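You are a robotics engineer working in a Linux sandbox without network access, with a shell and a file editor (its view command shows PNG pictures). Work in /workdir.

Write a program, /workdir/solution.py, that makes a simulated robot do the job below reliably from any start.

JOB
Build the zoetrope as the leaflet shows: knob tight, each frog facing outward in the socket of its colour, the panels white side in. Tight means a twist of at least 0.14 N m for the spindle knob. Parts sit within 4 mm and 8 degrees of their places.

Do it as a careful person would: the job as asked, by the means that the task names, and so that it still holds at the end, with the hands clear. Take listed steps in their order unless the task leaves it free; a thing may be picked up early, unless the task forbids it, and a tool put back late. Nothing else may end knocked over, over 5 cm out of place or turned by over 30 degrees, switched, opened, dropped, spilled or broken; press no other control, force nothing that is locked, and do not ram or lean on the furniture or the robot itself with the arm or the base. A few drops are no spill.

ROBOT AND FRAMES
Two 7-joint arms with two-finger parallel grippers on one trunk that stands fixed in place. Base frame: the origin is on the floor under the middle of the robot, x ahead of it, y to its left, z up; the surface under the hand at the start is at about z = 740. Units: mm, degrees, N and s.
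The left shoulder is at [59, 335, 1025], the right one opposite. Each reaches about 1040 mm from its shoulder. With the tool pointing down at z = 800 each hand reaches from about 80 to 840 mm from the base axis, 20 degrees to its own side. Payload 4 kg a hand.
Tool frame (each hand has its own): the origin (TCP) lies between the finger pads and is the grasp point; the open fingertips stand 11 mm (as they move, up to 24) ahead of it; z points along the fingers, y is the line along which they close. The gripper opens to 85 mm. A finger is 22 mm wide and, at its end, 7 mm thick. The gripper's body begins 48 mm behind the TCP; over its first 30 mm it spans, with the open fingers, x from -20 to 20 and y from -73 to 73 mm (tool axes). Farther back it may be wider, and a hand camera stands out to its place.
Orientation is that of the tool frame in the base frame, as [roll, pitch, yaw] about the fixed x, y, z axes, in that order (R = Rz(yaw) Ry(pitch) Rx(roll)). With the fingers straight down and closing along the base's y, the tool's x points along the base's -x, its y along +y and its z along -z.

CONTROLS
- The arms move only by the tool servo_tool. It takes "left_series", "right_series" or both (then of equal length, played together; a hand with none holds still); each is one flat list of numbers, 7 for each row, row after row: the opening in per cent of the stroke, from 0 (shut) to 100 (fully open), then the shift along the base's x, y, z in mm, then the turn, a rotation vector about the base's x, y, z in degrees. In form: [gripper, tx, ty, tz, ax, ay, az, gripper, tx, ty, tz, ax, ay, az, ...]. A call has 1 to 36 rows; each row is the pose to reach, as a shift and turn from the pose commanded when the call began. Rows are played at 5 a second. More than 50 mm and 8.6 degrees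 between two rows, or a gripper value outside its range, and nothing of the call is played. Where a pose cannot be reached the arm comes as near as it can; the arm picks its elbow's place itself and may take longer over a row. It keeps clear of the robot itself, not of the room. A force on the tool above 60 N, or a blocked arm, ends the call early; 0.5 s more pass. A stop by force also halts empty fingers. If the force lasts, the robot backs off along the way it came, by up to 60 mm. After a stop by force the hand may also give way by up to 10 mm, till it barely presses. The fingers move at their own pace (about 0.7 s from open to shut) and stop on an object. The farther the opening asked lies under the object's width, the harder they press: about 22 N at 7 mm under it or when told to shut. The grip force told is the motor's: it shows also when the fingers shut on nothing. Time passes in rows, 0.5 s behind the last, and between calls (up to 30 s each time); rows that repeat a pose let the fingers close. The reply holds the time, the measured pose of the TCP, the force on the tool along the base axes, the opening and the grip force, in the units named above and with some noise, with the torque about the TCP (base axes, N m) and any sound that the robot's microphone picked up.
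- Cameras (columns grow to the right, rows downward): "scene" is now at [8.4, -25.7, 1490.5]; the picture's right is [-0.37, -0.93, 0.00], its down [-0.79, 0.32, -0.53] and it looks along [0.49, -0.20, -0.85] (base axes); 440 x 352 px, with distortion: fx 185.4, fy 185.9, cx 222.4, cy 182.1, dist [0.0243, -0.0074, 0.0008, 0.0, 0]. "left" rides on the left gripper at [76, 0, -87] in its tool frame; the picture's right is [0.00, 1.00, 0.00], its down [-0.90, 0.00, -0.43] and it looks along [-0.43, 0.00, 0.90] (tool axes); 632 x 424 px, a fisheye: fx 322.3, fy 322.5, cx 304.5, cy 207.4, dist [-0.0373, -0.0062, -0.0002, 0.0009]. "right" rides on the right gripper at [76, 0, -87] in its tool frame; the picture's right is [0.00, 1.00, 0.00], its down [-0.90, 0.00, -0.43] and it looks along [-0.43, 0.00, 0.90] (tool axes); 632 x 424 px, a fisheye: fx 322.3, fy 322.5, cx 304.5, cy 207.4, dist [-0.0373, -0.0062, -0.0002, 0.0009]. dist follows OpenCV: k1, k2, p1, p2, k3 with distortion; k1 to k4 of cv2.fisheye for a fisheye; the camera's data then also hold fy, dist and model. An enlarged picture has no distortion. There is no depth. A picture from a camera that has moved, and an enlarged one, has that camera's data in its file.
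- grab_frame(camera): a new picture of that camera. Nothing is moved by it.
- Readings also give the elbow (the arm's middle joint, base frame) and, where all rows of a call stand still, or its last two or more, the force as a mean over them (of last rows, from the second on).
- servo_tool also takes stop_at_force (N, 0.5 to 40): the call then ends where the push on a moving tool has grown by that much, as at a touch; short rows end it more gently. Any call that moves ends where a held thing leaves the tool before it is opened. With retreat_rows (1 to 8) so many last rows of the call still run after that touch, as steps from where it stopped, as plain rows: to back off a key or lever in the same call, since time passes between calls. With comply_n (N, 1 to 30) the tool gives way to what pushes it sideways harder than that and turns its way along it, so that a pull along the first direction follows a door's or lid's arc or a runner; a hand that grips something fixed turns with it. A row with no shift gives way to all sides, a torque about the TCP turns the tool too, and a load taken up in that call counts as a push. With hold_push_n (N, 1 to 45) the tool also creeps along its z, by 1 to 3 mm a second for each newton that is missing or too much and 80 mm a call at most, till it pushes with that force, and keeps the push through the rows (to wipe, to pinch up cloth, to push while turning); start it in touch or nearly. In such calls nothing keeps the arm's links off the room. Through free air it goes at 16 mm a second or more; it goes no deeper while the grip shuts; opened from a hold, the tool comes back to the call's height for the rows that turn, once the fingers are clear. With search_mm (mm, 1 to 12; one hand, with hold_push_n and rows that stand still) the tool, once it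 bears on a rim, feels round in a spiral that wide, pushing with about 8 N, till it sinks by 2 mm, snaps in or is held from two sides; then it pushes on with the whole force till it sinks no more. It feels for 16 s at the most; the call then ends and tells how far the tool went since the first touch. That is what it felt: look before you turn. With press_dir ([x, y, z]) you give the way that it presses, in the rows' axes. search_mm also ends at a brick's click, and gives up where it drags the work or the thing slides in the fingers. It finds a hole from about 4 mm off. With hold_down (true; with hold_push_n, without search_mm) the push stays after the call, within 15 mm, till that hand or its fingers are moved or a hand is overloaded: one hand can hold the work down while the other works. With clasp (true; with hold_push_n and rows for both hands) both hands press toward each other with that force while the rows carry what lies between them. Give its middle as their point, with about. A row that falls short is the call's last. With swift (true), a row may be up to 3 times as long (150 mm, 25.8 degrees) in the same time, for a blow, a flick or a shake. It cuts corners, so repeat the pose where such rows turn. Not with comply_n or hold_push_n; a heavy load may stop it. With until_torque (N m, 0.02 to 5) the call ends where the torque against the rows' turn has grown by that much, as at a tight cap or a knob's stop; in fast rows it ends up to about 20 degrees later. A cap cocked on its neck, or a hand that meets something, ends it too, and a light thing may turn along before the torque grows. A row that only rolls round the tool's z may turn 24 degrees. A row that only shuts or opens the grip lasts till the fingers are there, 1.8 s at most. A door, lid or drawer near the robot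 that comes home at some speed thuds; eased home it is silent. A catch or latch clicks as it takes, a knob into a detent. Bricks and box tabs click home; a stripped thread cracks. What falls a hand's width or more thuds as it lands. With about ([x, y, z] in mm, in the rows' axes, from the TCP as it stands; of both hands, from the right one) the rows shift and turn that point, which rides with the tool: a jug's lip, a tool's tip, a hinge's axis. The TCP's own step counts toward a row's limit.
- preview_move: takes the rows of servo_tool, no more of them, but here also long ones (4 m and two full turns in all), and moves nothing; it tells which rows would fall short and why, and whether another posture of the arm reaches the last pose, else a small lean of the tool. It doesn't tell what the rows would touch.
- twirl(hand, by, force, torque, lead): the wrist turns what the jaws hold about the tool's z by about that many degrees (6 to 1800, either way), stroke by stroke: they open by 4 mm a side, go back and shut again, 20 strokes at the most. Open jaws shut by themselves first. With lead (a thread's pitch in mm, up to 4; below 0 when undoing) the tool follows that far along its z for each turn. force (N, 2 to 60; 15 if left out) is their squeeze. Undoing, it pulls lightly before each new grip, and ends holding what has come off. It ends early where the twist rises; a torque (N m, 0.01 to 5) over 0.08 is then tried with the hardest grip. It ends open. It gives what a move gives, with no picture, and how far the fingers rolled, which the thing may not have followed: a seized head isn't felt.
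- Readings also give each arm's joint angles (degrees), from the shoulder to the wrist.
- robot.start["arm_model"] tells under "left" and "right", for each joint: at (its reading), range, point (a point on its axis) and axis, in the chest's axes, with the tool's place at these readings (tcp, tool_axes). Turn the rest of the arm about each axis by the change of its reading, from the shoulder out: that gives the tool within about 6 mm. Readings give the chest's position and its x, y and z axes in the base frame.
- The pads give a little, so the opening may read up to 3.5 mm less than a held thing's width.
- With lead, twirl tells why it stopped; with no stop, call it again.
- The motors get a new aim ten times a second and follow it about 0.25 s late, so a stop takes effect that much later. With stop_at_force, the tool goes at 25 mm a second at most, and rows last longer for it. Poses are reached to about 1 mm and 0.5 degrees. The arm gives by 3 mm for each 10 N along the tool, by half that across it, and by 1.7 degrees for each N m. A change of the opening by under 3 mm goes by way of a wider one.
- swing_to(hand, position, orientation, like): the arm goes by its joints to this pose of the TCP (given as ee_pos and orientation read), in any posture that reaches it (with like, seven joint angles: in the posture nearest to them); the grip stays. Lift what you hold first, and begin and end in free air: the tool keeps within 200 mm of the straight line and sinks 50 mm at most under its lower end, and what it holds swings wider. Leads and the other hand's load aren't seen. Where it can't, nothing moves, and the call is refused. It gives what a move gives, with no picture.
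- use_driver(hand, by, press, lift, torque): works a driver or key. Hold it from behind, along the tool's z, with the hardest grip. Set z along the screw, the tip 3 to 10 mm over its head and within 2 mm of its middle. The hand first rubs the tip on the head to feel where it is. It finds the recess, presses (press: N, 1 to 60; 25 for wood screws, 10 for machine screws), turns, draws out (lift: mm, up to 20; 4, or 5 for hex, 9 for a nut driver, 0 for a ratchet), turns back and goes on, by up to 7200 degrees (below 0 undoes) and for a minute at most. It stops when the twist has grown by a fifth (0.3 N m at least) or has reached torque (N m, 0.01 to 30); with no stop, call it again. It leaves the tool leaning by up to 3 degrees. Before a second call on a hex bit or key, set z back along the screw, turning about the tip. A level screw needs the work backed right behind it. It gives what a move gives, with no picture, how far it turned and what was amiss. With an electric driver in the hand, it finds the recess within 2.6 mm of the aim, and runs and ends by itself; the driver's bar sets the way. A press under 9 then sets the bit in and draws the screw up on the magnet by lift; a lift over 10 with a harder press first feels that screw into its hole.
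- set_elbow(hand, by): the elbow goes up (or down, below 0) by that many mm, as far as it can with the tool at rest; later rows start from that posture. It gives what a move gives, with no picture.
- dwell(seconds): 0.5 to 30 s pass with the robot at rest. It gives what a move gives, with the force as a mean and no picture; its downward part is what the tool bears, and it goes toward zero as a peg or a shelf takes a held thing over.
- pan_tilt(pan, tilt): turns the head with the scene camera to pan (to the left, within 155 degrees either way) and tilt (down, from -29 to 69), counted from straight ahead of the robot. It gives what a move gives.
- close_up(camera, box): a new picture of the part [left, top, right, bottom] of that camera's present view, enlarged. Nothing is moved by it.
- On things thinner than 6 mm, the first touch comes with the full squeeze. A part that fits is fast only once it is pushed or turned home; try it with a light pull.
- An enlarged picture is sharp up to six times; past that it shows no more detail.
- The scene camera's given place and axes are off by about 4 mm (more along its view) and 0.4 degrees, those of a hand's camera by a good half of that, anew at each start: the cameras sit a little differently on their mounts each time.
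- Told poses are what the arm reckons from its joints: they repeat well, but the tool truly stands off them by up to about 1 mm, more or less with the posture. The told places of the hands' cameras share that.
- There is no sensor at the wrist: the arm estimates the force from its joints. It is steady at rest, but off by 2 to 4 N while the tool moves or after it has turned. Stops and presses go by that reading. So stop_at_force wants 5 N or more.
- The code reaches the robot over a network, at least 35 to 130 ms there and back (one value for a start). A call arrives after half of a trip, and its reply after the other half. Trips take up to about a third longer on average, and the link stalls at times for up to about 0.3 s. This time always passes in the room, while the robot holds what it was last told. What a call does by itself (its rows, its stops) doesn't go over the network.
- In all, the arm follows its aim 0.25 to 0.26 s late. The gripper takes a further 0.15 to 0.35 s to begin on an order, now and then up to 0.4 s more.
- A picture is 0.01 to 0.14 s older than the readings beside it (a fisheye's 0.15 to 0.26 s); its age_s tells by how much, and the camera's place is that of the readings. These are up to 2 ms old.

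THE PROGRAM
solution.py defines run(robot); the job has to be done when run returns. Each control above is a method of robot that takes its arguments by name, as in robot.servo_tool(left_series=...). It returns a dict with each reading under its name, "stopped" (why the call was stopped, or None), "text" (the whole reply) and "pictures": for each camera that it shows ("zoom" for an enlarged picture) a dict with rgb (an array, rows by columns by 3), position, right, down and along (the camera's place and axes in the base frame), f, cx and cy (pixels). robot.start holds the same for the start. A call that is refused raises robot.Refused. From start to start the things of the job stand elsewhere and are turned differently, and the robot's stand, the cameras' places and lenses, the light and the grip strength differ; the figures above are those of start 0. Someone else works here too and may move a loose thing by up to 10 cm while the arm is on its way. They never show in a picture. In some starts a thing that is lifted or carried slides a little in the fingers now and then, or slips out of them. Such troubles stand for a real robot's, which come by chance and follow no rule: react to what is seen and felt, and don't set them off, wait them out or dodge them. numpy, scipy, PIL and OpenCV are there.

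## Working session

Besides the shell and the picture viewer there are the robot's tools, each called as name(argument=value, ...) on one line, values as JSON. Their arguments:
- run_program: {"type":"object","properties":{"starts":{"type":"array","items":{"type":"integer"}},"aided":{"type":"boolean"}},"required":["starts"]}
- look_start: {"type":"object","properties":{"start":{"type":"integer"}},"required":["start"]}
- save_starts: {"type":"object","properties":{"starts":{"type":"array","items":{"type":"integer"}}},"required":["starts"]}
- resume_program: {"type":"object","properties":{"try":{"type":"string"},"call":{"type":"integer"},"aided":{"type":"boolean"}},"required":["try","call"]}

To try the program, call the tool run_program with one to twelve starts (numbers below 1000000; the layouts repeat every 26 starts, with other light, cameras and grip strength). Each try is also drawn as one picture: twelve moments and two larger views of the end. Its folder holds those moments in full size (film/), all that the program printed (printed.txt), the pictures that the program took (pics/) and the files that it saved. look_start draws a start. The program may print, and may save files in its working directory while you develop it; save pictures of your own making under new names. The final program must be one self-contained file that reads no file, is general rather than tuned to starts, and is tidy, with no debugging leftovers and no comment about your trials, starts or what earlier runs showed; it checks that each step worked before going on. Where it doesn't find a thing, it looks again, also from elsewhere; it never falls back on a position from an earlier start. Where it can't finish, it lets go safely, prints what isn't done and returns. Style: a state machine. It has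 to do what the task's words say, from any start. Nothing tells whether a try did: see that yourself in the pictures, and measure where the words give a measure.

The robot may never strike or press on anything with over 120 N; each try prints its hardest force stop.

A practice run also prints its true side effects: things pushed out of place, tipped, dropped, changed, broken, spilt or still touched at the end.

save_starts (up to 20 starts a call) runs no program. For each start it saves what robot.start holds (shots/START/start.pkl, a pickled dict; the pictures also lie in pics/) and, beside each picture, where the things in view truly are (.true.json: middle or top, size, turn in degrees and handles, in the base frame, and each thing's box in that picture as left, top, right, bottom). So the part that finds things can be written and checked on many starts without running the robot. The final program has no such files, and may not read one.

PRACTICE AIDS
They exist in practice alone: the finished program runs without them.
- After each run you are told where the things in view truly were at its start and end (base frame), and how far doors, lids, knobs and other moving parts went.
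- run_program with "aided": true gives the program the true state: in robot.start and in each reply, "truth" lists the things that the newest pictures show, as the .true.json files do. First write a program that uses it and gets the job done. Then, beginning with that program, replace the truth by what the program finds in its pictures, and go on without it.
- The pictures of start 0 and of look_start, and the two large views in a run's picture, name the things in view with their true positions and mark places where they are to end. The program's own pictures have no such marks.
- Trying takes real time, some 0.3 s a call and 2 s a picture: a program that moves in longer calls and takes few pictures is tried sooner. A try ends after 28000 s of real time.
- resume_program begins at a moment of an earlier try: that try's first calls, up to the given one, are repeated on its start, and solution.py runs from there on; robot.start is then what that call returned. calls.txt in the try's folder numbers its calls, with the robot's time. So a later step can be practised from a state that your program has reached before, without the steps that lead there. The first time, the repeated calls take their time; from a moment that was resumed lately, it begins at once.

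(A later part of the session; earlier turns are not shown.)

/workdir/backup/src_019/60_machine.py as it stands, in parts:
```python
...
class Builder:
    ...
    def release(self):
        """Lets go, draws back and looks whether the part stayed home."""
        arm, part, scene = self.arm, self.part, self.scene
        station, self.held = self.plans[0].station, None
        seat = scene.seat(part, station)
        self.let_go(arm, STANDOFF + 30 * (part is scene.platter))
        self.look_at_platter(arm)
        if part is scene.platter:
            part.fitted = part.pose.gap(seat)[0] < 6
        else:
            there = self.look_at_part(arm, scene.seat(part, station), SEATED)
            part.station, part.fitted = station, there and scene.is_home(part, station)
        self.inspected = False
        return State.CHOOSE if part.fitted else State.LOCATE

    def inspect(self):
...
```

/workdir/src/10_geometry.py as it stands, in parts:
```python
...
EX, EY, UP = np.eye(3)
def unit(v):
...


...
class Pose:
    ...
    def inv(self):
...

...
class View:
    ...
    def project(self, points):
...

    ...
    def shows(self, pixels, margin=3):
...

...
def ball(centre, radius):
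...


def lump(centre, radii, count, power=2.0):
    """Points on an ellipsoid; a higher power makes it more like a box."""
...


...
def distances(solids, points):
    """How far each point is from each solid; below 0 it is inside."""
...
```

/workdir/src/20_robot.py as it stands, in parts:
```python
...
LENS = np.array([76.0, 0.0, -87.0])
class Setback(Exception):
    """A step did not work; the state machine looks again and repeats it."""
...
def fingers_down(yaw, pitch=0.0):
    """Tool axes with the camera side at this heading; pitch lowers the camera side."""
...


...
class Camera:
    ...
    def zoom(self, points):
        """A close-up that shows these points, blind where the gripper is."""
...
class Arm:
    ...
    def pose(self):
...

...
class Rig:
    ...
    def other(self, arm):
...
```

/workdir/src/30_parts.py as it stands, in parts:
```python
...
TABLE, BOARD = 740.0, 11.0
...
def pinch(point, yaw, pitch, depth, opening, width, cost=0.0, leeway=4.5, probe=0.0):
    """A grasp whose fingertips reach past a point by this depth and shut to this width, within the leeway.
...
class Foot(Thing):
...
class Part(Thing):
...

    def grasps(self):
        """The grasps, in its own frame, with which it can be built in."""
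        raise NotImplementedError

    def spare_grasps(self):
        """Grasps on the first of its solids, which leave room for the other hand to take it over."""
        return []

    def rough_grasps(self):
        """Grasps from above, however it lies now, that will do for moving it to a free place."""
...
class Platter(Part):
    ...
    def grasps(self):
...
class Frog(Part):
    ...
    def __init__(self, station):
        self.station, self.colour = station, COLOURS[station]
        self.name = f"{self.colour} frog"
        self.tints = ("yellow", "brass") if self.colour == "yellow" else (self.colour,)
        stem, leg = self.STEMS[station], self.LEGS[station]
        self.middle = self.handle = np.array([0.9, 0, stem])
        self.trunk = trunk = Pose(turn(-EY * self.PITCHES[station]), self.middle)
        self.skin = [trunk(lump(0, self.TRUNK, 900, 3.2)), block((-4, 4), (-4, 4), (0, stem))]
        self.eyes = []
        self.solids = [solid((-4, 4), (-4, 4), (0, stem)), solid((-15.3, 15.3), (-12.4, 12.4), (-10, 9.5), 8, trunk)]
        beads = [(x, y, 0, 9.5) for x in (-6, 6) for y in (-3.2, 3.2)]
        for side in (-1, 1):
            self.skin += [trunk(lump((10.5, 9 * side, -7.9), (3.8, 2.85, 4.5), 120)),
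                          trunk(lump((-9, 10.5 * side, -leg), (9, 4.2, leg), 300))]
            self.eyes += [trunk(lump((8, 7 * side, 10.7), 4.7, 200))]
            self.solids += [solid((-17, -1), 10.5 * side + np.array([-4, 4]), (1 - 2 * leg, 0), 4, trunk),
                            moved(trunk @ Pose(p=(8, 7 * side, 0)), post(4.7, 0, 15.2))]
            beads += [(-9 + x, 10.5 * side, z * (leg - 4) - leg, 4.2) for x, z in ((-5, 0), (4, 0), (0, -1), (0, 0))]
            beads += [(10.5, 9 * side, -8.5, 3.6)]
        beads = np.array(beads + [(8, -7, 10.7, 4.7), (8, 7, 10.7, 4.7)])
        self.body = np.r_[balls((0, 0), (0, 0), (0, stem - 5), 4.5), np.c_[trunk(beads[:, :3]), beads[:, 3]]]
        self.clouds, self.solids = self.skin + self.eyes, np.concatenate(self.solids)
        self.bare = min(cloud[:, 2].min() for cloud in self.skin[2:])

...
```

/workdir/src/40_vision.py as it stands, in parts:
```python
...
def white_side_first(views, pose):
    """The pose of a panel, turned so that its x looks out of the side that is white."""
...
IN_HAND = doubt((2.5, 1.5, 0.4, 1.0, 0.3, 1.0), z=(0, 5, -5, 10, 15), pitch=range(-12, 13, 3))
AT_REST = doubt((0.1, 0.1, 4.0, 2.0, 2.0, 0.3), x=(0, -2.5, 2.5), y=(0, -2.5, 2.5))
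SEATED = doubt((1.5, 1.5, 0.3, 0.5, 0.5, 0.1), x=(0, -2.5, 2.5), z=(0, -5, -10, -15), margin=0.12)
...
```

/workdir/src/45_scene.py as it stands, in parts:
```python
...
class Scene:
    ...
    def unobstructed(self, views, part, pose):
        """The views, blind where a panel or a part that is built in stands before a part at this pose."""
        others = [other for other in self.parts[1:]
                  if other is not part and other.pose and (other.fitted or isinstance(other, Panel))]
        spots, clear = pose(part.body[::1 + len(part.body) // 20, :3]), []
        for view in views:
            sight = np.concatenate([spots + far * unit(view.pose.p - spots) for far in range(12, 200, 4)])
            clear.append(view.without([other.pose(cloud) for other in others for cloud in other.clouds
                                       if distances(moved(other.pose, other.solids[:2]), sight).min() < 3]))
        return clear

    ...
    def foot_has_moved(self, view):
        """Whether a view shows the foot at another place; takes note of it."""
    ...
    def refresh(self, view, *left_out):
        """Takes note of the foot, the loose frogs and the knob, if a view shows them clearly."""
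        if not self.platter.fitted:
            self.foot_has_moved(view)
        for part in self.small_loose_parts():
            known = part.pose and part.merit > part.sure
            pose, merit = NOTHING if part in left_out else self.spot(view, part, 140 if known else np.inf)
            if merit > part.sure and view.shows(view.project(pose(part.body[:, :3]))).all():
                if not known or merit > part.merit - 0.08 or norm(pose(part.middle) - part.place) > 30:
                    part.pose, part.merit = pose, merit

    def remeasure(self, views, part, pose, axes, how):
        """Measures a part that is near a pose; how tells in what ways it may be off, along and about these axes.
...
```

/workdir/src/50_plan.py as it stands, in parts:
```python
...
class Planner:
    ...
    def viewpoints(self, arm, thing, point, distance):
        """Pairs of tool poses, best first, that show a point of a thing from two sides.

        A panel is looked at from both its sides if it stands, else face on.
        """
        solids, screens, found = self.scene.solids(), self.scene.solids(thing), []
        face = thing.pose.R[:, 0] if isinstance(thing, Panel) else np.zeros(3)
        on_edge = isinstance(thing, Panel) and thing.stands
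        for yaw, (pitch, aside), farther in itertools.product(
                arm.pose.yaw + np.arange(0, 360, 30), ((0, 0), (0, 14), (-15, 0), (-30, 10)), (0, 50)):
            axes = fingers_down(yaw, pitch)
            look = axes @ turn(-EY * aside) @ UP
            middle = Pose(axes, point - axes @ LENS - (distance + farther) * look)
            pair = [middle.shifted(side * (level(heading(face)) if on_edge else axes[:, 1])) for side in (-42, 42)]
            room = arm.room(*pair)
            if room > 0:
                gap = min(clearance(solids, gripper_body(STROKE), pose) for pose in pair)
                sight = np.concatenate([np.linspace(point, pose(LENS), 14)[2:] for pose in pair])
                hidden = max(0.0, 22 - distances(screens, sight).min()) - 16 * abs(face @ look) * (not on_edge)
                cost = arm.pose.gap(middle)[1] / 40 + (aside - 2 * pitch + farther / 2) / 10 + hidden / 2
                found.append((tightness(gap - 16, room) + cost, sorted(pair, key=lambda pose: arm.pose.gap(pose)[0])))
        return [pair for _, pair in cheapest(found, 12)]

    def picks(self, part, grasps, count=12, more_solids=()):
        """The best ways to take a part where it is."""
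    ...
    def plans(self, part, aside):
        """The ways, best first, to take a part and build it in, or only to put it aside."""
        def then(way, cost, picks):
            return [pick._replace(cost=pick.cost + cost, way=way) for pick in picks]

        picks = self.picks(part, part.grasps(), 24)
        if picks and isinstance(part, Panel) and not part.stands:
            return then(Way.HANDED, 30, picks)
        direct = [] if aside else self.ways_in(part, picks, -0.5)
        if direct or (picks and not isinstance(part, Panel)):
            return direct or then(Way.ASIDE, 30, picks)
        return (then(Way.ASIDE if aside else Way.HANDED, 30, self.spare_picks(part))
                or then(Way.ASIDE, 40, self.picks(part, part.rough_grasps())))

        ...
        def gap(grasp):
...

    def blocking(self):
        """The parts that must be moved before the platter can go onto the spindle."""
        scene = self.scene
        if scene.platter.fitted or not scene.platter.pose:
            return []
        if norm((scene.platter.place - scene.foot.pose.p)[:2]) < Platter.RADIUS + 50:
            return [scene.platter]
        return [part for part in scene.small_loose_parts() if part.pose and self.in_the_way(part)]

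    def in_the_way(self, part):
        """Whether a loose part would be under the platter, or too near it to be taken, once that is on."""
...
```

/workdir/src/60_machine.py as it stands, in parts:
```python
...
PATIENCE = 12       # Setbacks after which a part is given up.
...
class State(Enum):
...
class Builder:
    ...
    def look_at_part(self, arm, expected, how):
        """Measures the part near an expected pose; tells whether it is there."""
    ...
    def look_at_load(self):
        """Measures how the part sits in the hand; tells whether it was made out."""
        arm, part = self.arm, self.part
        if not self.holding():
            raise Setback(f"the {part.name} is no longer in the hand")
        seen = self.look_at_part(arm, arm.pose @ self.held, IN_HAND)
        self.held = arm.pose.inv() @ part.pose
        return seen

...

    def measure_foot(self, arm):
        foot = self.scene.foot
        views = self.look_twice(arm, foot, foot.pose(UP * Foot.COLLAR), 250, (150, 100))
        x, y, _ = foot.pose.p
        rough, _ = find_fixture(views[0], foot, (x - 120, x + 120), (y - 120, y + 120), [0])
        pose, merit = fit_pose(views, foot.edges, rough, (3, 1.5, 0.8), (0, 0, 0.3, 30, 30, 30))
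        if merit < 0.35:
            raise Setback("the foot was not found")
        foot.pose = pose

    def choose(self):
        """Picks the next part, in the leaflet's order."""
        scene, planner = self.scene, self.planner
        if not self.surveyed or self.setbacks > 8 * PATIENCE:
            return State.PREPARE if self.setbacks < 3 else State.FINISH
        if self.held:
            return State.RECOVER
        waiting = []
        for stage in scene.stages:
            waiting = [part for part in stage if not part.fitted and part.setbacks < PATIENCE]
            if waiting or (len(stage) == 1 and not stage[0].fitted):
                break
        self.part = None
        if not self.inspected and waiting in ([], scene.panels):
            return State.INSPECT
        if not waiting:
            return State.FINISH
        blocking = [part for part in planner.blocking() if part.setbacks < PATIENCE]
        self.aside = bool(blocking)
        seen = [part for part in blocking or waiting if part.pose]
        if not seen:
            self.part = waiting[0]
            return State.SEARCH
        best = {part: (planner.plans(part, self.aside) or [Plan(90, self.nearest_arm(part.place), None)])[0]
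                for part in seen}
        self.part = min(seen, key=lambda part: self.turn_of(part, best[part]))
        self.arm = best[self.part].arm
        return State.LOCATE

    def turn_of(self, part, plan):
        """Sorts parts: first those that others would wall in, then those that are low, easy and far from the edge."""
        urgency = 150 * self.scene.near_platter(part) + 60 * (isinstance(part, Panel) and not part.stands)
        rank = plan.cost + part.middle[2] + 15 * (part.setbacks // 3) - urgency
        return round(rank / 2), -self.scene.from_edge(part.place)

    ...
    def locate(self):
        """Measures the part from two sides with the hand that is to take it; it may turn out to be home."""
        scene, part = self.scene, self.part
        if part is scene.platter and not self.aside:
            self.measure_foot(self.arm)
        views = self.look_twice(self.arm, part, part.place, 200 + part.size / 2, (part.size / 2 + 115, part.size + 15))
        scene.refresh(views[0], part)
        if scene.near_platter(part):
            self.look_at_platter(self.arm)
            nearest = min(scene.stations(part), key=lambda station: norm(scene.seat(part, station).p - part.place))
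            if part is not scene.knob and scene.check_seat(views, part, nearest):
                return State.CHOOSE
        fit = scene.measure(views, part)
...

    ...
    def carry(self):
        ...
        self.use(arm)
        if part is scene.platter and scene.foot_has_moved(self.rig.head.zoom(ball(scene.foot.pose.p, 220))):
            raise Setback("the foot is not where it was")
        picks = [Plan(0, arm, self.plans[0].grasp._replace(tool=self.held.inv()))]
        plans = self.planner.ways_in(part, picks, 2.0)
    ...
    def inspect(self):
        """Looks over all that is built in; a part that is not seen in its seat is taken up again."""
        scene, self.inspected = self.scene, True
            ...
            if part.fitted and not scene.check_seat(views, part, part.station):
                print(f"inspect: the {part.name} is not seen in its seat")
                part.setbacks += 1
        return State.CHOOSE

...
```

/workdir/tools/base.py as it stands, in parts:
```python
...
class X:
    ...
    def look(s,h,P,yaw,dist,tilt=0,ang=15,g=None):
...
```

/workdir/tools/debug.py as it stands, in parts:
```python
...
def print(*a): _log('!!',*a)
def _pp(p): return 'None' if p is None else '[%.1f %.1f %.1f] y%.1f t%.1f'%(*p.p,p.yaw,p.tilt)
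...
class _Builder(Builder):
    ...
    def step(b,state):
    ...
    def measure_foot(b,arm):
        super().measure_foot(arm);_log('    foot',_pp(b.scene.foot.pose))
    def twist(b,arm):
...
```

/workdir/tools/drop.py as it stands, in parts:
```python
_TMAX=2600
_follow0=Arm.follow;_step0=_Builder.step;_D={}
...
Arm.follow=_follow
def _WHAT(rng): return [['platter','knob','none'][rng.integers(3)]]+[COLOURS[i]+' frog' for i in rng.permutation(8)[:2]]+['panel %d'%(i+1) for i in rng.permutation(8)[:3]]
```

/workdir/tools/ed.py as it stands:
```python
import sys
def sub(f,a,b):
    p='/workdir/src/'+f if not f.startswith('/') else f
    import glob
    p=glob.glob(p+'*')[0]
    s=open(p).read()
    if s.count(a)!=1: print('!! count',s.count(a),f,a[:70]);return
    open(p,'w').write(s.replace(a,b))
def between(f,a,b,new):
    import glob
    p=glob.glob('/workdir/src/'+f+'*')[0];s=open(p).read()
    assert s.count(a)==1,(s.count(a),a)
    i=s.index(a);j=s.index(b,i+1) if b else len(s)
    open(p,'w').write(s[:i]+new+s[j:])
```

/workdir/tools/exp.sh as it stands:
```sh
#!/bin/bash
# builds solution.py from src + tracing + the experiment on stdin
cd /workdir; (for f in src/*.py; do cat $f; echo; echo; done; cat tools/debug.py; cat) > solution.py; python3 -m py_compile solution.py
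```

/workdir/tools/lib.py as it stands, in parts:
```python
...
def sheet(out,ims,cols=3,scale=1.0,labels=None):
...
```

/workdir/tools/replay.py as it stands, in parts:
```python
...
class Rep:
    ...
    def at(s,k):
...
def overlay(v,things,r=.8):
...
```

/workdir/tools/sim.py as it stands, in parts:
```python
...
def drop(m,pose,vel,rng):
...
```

View /workdir/pics/a.png

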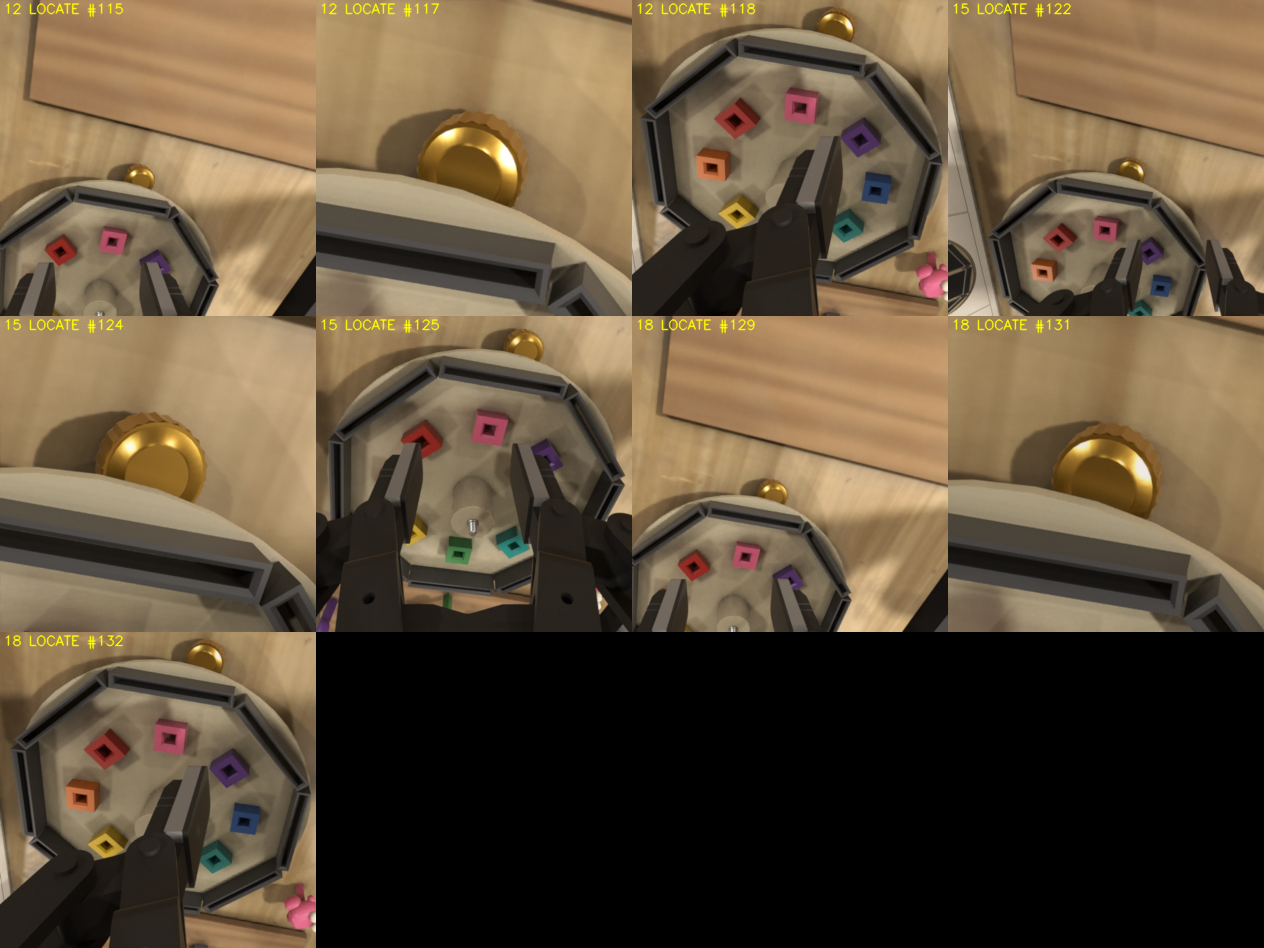

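```bash
cd /workdir/tools && sed -n 355,372p ../src/40_vision.py && python3 - <<'E'
from ed import *
sub('45','''        """Takes note of the foot, the loose frogs and the knob, if a view shows them clearly."""''','''        """Takes note of the foot, the loose frogs and the knob, if a view shows them better or elsewhere."""''')
sub('45','''            if merit > part.sure and view.shows(view.project(pose(part.body[:, :3]))).all():''',
'''            needed = np.clip(part.merit if part.pose else 0.0, 0.65 * part.sure, part.sure)
            if merit > needed and view.shows(view.project(pose(part.body[:, :3]))).all():''')
sub('45','''        """The views, blind where a panel or a part that is built in stands before a part at this pose."""
        others = [other for other in self.parts[1:]
                  if other is not part and other.pose and (other.fitted or isinstance(other, Panel))]''',
'''        """The views, blind where a panel or a part that is built in stands before a part at this pose."""
        below_platter = pose(part.middle)[2] < TABLE + Foot.COLLAR
        others = [other for other in self.parts[0 if below_platter else 1:]
                  if other is not part and other.pose and (other.fitted or isinstance(other, Panel))]''')
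sub('50','''                hidden = max(0.0, 22 - distances(screens, sight).min()) - 16 * abs(face @ look) * (not on_edge)
''','''                hidden = max(0.0, 22 - distances(screens, sight).min()) ** 2 / 12 - 16 * abs(face @ look) * (not on_edge)
''')
sub('50','''np.linspace(point, pose(LENS), 14)[2:]''','''np.linspace(point, pose(LENS), 28)[3:]''')
sub('50','''        """The parts that must be moved before the platter can go onto the spindle."""''','''        """The parts that must be found or moved before the platter can go onto the spindle."""''')
sub('50','''if part.pose and self.in_the_way(part)]''','''if not part.pose or self.in_the_way(part)]''')
sub('60','''        blocking = [part for part in planner.blocking() if part.setbacks < PATIENCE]
        self.aside = bool(blocking)
        seen = [part for part in blocking or waiting if part.pose]
        if not seen:
            self.part = waiting[0]
''','''        blocking = self.blocking()
        self.aside, waiting = bool(blocking), blocking or waiting
        seen = [part for part in waiting if part.pose]
        if not seen:
            self.part = waiting[0]
''')
sub('60','''    def turn_of(self, part, plan):''','''    def blocking(self):
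        return [part for part in self.planner.blocking() if part.setbacks < PATIENCE]

    def turn_of(self, part, plan):''')
sub('60','''            self.measure_foot(self.arm)
''','''            scene.refresh(self.measure_foot(self.arm))
            if self.blocking():
                return State.CHOOSE
''')
sub('60','''    def measure_foot(self, arm):
''','''    def measure_foot(self, arm):
        """Measures the foot from close by; returns a view of all that the platter will cover."""
''')
sub('60','250, (150, 100))','250, (175, 100))')
sub('60','''        foot.pose = pose

''','''        foot.pose = pose
        return views[0]

''')
sub('60','''        if part is scene.platter and scene.foot_has_moved(self.rig.head.zoom(ball(scene.foot.pose.p, 220))):
            raise Setback("the foot is not where it was")
''','''        if part is scene.platter:
            view = self.rig.head.zoom(ball(scene.foot.pose.p, 220))
            if scene.foot_has_moved(view):
                raise Setback("the foot is not where it was")
            scene.refresh(view)
            if any(other is not part for other in self.blocking()):
                raise Setback("the platter's place is not clear")
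''')
sub('60','''        seen = self.look_at_part(arm, arm.pose @ self.held, IN_HAND)''','''        seen = self.look_at_part(arm, arm.pose @ self.held, BY_THE_HIPS if isinstance(part, Frog) else IN_HAND)''')
sub('40','''AT_REST = doubt''','''BY_THE_HIPS = IN_HAND._replace(prior=(0.4, 1.5, 0.4, 1.0, 0.3, 1.0))
AT_REST = doubt''')
sub('30','''    def grasps(self):
        return [pinch(self.middle, yaw, pitch, depth, width + play, width, cost + more + (39 - play - depth) / 4)
                for yaw, width, cost in ((0, 26.5, 0), (180, 26.5, 0), (90, 33, 7), (270, 33, 7))
                for pitch, more in ((0, 0), (15, 2), (30, 6), (-15, 7), (-30, 14))
                for play, depth in itertools.product((17, 10), (22, 16, 10))]
''','''    def grasps(self):
        """From the sides it is held by its hips, which must be well within the pads."""
        holds = [(self.hips + ahead * EX, yaw, 27.5, 13, 1.5 * (ahead - 6)) for yaw in (0, 180) for ahead in (6, 9)]
        holds += [(self.middle, yaw, 33, 22, 7) for yaw in (90, 270)]
        return [pinch(point, yaw, pitch, depth - less, width + play, width, cost + more + (16 - play + less) / 4)
                for point, yaw, width, depth, cost in holds
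                for pitch, more in ((0, 0), (15, 2), (30, 6), (-15, 7), (-30, 14))
                for play, less in itertools.product((16, 10), (0, 6, 11))]
''')
sub('30','''        self.skin = [trunk(lump(0''','''        self.hips = trunk((-9, 0, -leg))
        self.skin = [trunk(lump(0''')
E
sed -i "s/super().measure_foot(arm);_log('    foot',_pp(b.scene.foot.pose))/r=super().measure_foot(arm);_log('    foot',_pp(b.scene.foot.pose));return r/" debug.py
cat > /tmp/e.py <<'E'
from replay import *
import lib
from lib import _pp
for s in (78,80,81,83,86):
    R=Rep(24,s);k=max(k for k,x in enumerate(R.snaps) if x[0]=='INSPECT' and R.snaps[k+2][0]=='LOCATE')
    lib._log=lambda *a:None
    b,r=R.step(k);sc=b.scene
    for p in sc.panels:
        if not p.fitted:
            seat=sc.seat(p,p.station);start=white_side_first(R.views,seat);pose,m=sc.remeasure(R.views,p,start,fingers_down(seat.yaw),SEATED)
            print(s,p.name,'flip',start.gap(seat)[1],'m%.2f'%m,(pose(p.middle)-seat(p.middle))@seat.R,pose.gap(seat)[1],[round(unit(seat.inv()(v.pose.p)-p.middle)[0],2) for v in R.views])
            ims=[overlay(v,[p]) for v in sc.unobstructed(R.views,p,seat)]
sheet('a',ims,2,.9)
E
PYTHONPATH=$PYTHONPATH:. python3 /tmp/e.py
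```

```text
Doubt = namedtuple("Doubt", "prior starts margin")


def doubt(prior, x=(0,), y=(0,), z=(0,), pitch=(0,), margin=0.03):
    """How a part may be off its expected pose.

    prior tells how firmly it is held there. It is fitted from each offset in
    turn, and a farther one must be better by the margin.
    """
    starts = np.array(list(itertools.product(x, y, z, [0], pitch, [0])), float)
    return Doubt(prior, sorted(starts, key=norm), margin)


# In the axes of a tool that points down.
IN_HAND = doubt((2.5, 1.5, 0.4, 1.0, 0.3, 1.0), z=(0, 5, -5, 10, 15), pitch=range(-12, 13, 3))
AT_REST = doubt((0.1, 0.1, 4.0, 2.0, 2.0, 0.3), x=(0, -2.5, 2.5), y=(0, -2.5, 2.5))
78 panel 7 flip 0.0 m0.70 [ 0.8 -0.2  6.4] 4.907945261009628 [np.float64(0.3), np.float64(0.47)]
80 panel 2 flip 0.0 m0.82 [-1.6 -0.3  5.1] 1.3352159506762753 [np.float64(0.38), np.float64(0.38)]
81 panel 1 flip 0.0 m0.75 [0.5 1.1 4.1] 2.7763053654922993 [np.float64(0.47), np.float64(0.29)]
81 panel 8 flip 0.0 m0.77 [-1.3  0.4 15.1] 3.160605854974938 [np.float64(0.38), np.float64(0.38)]
83 panel 5 flip 0.0 m0.89 [-1.1 -0.3 10.2] 1.6370761082811922 [np.float64(0.38), np.float64(0.38)]
86 panel 1 flip 0.0 m0.83 [-1.6 -0.4 15.1] 1.5057043101177772 [np.float64(0.39), np.float64(0.39)]
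```

View /workdir/pics/a.png

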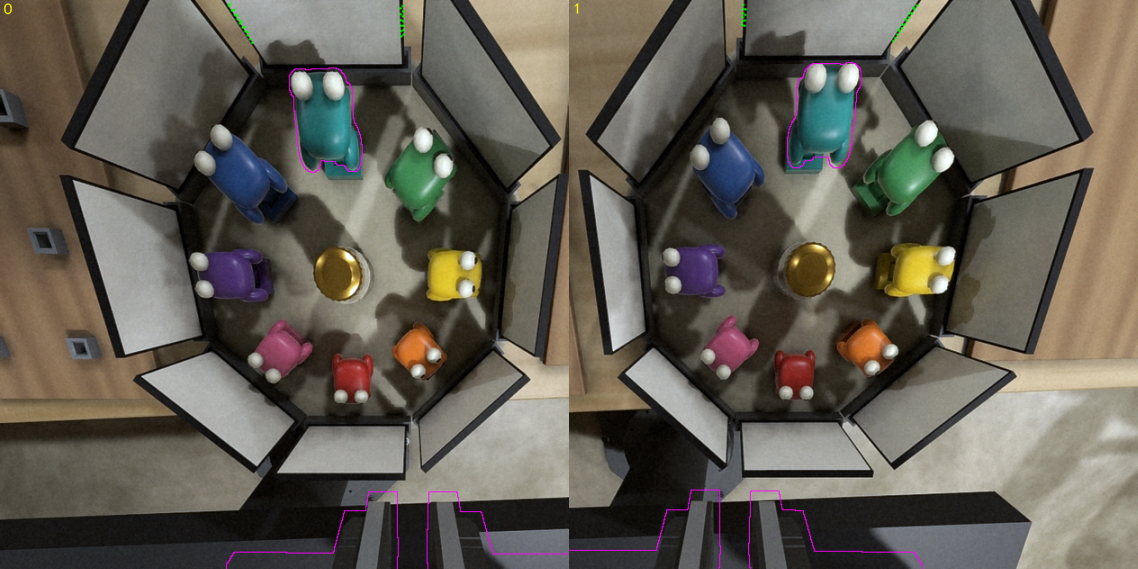

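```bash
cd /workdir/tools && python3 - <<'E'
from ed import *
sub('60','''                print(f"inspect: the {part.name} is not seen in its seat")
''','')
sub('60','a part that is not seen in its seat is taken up again.','a part that is not seen in its seat gets a closer look.')
E
python3 - <<'E'
s=open('/workdir/tools/drop.py').read()
s=s.replace("_TMAX=2600","_TMAX=3000").replace("['platter','knob','none'][rng.integers(3)]","['platter','knob','none','none'][rng.integers(4)]").replace("permutation(8)[:2]]+","permutation(8)[:1]]+").replace("permutation(8)[:3]]","permutation(8)[:2]]")
open('/workdir/tools/drop.py','w').write(s)
E
tail -1 drop.py; cat > /tmp/e.py <<'E'
from replay import *
import lib,time
from lib import _pp
lib._log=lambda *a:None
# grasps chosen now against those chosen then
for s in (78,80,85,88):
    R=Rep(24,s)
    for k,x in enumerate(R.snaps):
        if x[0]=='PLAN' and 'frog' in x[2]['part']:
            b,_=R.at(k);t=time.time();p=b.planner.plans(b.part,b.aside);o=R.snaps[k+1][2]['plans'][0]
            print(s,k,b.part.colour,'old %.1f %s'%(o[0],o[1]),np.round(o[2][0][1]),'| new',p and '%.1f %s %s %s'%(p[0].cost,p[0].arm.side,np.round(p[0].grasp.tool.p),p[0].spin),'%.1fs'%(time.time()-t))
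R=Rep(24,80);b,r=R.step(3);print(r,_pp(b.scene.knob.pose),b.scene.knob.merit)
R=Rep(24,83);b,r=R.step(8);print(r,[p.name for p in b.blocking()])
for s in (78,79,81,82,84):
    R=Rep(24,s);k=[k for k,x in enumerate(R.snaps) if x[0]=='CARRY' and x[2]['part']=='platter'][0];t=time.time();b,r=R.step(k);print(s,r,time.time()-t)
E
PYTHONPATH=$PYTHONPATH:. python3 /tmp/e.py
```

```text
def _WHAT(rng): return [['platter','knob','none','none'][rng.integers(4)]]+[COLOURS[i]+' frog' for i in rng.permutation(8)[:1]]+['panel %d'%(i+1) for i in rng.permutation(8)[:2]]
78 19 red old 5.4 right [ 1.  0. 41.] | new 3.9 right [-2.  0. 42.] 0.0 0.1s
78 26 orange old 6.7 left [ 0.  0. 38.] | new 8.8 left [-3.  0. 36.] 0.0 0.2s
78 33 pink old 17.4 left [ 1.  0. 47.] | new 16.2 right [-6.  0. 38.] 0.0 0.1s
78 40 purple old 7.7 left [ 1.  0. 48.] | new 7.7 left [ 1.  0. 48.] 0.0 0.2s
78 47 green old 0.5 right [ 1.  0. 61.] | new 0.5 right [-1.  0. 58.] 0.0 0.1s
78 54 yellow old 18.0 left [ 1.  0. 49.] | new 18.0 left [ 1.  0. 49.] -67.5 0.4s
78 56 yellow old 11.9 left [ 1.  0. 49.] | new 11.9 left [ 1.  0. 49.] 0.0 0.1s
78 63 blue old 5.7 left [ 0.  0. 59.] | new 9.2 left [-6.  0. 59.] 0.0 0.1s
78 73 teal old 1.4 right [ 1.  0. 66.] | new 4.0 right [-2.  0. 64.] 0.0 0.1s
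80 36 red old 3.5 right [ 1.  0. 41.] | new 3.3 right [-2.  0. 42.] 0.0 0.1s
80 43 pink old 1.4 right [ 1.  0. 36.] | new 4.4 right [-3.  0. 45.] 0.0 0.1s
80 51 orange old 2.0 right [ 1.  0. 44.] | new 3.0 right [ 0.  0. 43.] 0.0 0.1s
80 58 purple old 0.5 right [ 1.  0. 48.] | new 0.5 right [-4.  0. 49.] 0.0 0.1s
80 65 yellow old 0.8 left [ 1.  0. 50.] | new 2.0 left [ 0.  0. 53.] 0.0 0.1s
80 72 green old 1.2 left [ 1.  0. 61.] | new 3.0 left [-1.  0. 64.] 0.0 0.1s
80 79 blue old 7.5 left [ 1.  0. 59.] | new 7.5 left [ 1.  0. 59.] 0.0 0.1s
80 86 pink old 33.1 left [  5.   0. -16.] | new 33.1 left [  5.   0. -16.] 0.0 0.4s
80 98 teal old 1.4 left [ 1.  0. 66.] | new 4.0 left [-2.  0. 64.] 0.0 0.1s
85 24 pink old 0.6 left [ 1.  0. 36.] | new 0.5 left [-3.  0. 39.] 0.0 0.1s
85 31 red old 7.4 right [ 3.  0. 35.] | new 8.4 right [ 2.  0. 37.] 0.0 0.1s
85 38 orange old 1.4 right [ 1.  0. 38.] | new 2.3 right [ 0.  0. 37.] 0.0 0.1s
85 52 orange old 1.4 right [ 1.  0. 38.] | new 2.3 right [ 0.  0. 37.] 0.0 0.1s
85 59 yellow old 7.5 right [ 1.  0. 49.] | new 7.5 right [ 1.  0. 49.] 0.0 0.1s
85 66 purple old 3.6 right [ 1.  0. 60.] | new 5.3 right [-4.  0. 60.] 0.0 0.1s
85 73 blue old 1.4 right [ 1.  0. 59.] | new 4.1 right [-3.  0. 65.] 0.0 0.1s
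85 80 green old 1.2 right [ 1.  0. 61.] | new 3.0 right [-1.  0. 64.] 0.0 0.1s
85 87 teal old 1.4 left [ 1.  0. 66.] | new 4.0 left [-2.  0. 64.] 0.0 0.1s
88 12 green old 30.0 right [ 1.  0. 61.] | new 30.0 right [-1.  0. 58.] 0.0 0.0s
88 17 teal old 31.2 right [ 1.  0. 66.] | new 31.3 right [-2.  0. 64.] 0.0 0.0s
88 37 red old 5.3 right [ 1.  0. 41.] | new 3.8 right [-2.  0. 42.] 0.0 0.1s
88 44 pink old 2.4 right [ 1.  0. 42.] | new 4.4 right [-3.  0. 45.] 0.0 0.1s
88 51 orange old 10.0 right [ 1.  0. 50.] | new 9.9 right [ 0.  0. 48.] 0.0 0.1s
88 56 orange old 10.4 right [ 1.  0. 44.] | new 10.3 right [ 1.  0. 48.] 0.0 0.1s
88 61 orange old 11.4 left [-3.  0. 49.] | new 11.1 left [-6.  0. 47.] 0.0 0.1s
88 68 purple old 1.2 right [ 1.  0. 48.] | new 4.7 right [-4.  0. 55.] 0.0 0.1s
88 75 yellow old 7.5 left [ 1.  0. 49.] | new 7.5 left [ 1.  0. 49.] 0.0 0.1s
88 82 blue old 1.6 left [ 1.  0. 59.] | new 4.8 left [-3.  0. 65.] 0.0 0.1s
88 89 green old 1.2 left [ 1.  0. 61.] | new 3.0 left [-1.  0. 64.] 0.0 0.1s
88 96 teal old 1.4 left [ 1.  0. 66.] | new 4.0 left [-2.  0. 64.] 0.0 0.1s
State.CHOOSE [428.1 -261.2 740.0] y0.0 t0.0 0.7011494252873564
State.CHOOSE ['purple frog', 'knob']
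78 State.INSERT 5.908297061920166
79 State.INSERT 7.4333062171936035
81 State.INSERT 3.0259318351745605
82 State.INSERT 3.430145740509033
84 State.INSERT 2.4212965965270996
```

```bash
cd /workdir/tools && python3 - <<'E'
from ed import *
sub('30','cost + more + (16 - play + less) / 4)','cost + more + less ** 2 / 24 + 4 - play / 4)')
sub('30','itertools.product((16, 10), (0, 6, 11))]','itertools.product((16, 10), (0, 7, 11))]')
sub('50','picks = self.picks(part, part.grasps(), 24)','picks = self.picks(part, part.grasps(), 36)')
E
PYTHONPATH=$PYTHONPATH:. python3 /tmp/e.py | head -39 | awk '{printf "%s ", $0; if (NR%2==0) print ""}' | sed -E 's/old.{1,30}\| new//g; s/ +/ /g' ; ./exp.sh < drop.py
```

```text
78 19 red 6.2 right [-2. 0. 42.] 0.0 0.2s 78 26 orange 8.8 left [-3. 0. 36.] 0.0 0.3s 
78 33 pink 16.2 right [-6. 0. 38.] 0.0 0.2s 78 40 purple 7.7 left [ 1. 0. 48.] 0.0 0.2s 
78 47 green 0.5 right [-1. 0. 58.] 0.0 0.1s 78 54 yellow 18.0 left [ 1. 0. 49.] -67.5 0.6s 
78 56 yellow 11.9 left [ 1. 0. 49.] 0.0 0.2s 78 63 blue 9.2 left [-6. 0. 59.] 0.0 0.1s 
78 73 teal 4.0 right [-2. 0. 64.] 0.0 0.1s 80 36 red 5.5 right [-2. 0. 42.] 0.0 0.2s 
80 43 pink 4.8 right [-3. 0. 46.] 0.0 0.1s 80 51 orange 3.2 right [ 0. 0. 44.] 0.0 0.1s 
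80 58 purple 0.5 right [-4. 0. 49.] 0.0 0.1s 80 65 yellow 2.2 left [ 0. 0. 47.] 0.0 0.2s 
80 72 green 3.1 left [-1. 0. 65.] 0.0 0.1s 80 79 blue 7.5 left [ 1. 0. 59.] 0.0 0.2s 
80 86 pink 33.1 left [ 5. 0. -16.] 0.0 0.5s 80 98 teal 4.0 left [-2. 0. 64.] 0.0 0.2s 
85 24 pink 0.5 left [-3. 0. 39.] 0.0 0.3s 85 31 red 8.8 right [ 3. 0. 38.] 0.0 0.2s 
85 38 orange 2.3 right [ 0. 0. 37.] 0.0 0.1s 85 52 orange 2.3 right [ 0. 0. 37.] 0.0 0.1s 
85 59 yellow 7.5 right [ 1. 0. 49.] 0.0 0.2s 85 66 purple 6.1 right [-4. 0. 56.] 0.0 0.1s 
85 73 blue 4.6 right [-3. 0. 66.] 0.0 0.1s 85 80 green 3.1 right [-1. 0. 65.] 0.0 0.1s 
85 87 teal 4.0 left [-2. 0. 64.] 0.0 0.1s 88 12 green 30.0 right [-1. 0. 58.] 0.0 0.1s 
88 17 teal 31.3 right [-2. 0. 64.] 0.0 0.1s 88 37 red 6.1 right [-2. 0. 42.] 0.0 0.2s 
88 44 pink 4.8 right [-3. 0. 46.] 0.0 0.1s 88 51 orange 11.6 right [ 0. 0. 44.] 0.0 0.2s 
88 56 orange 11.4 right [ 0. 0. 44.] 0.0 0.2s 88 61 orange 12.2 left [-5. 0. 43.] 0.0 0.2s 
88 68 purple 4.9 right [-4. 0. 49.] 0.0 0.1s 88 75 yellow 7.5 left [ 1. 0. 49.] 0.0 0.2s 
88 82 blue 5.0 left [-3. 0. 59.] 0.0 0.1s 88 89 green 3.1 left [-1. 0. 65.] 0.0 0.1s 
88 96 teal 4.0 left [-2. 0. 64.] 0.0 0.1s 
```

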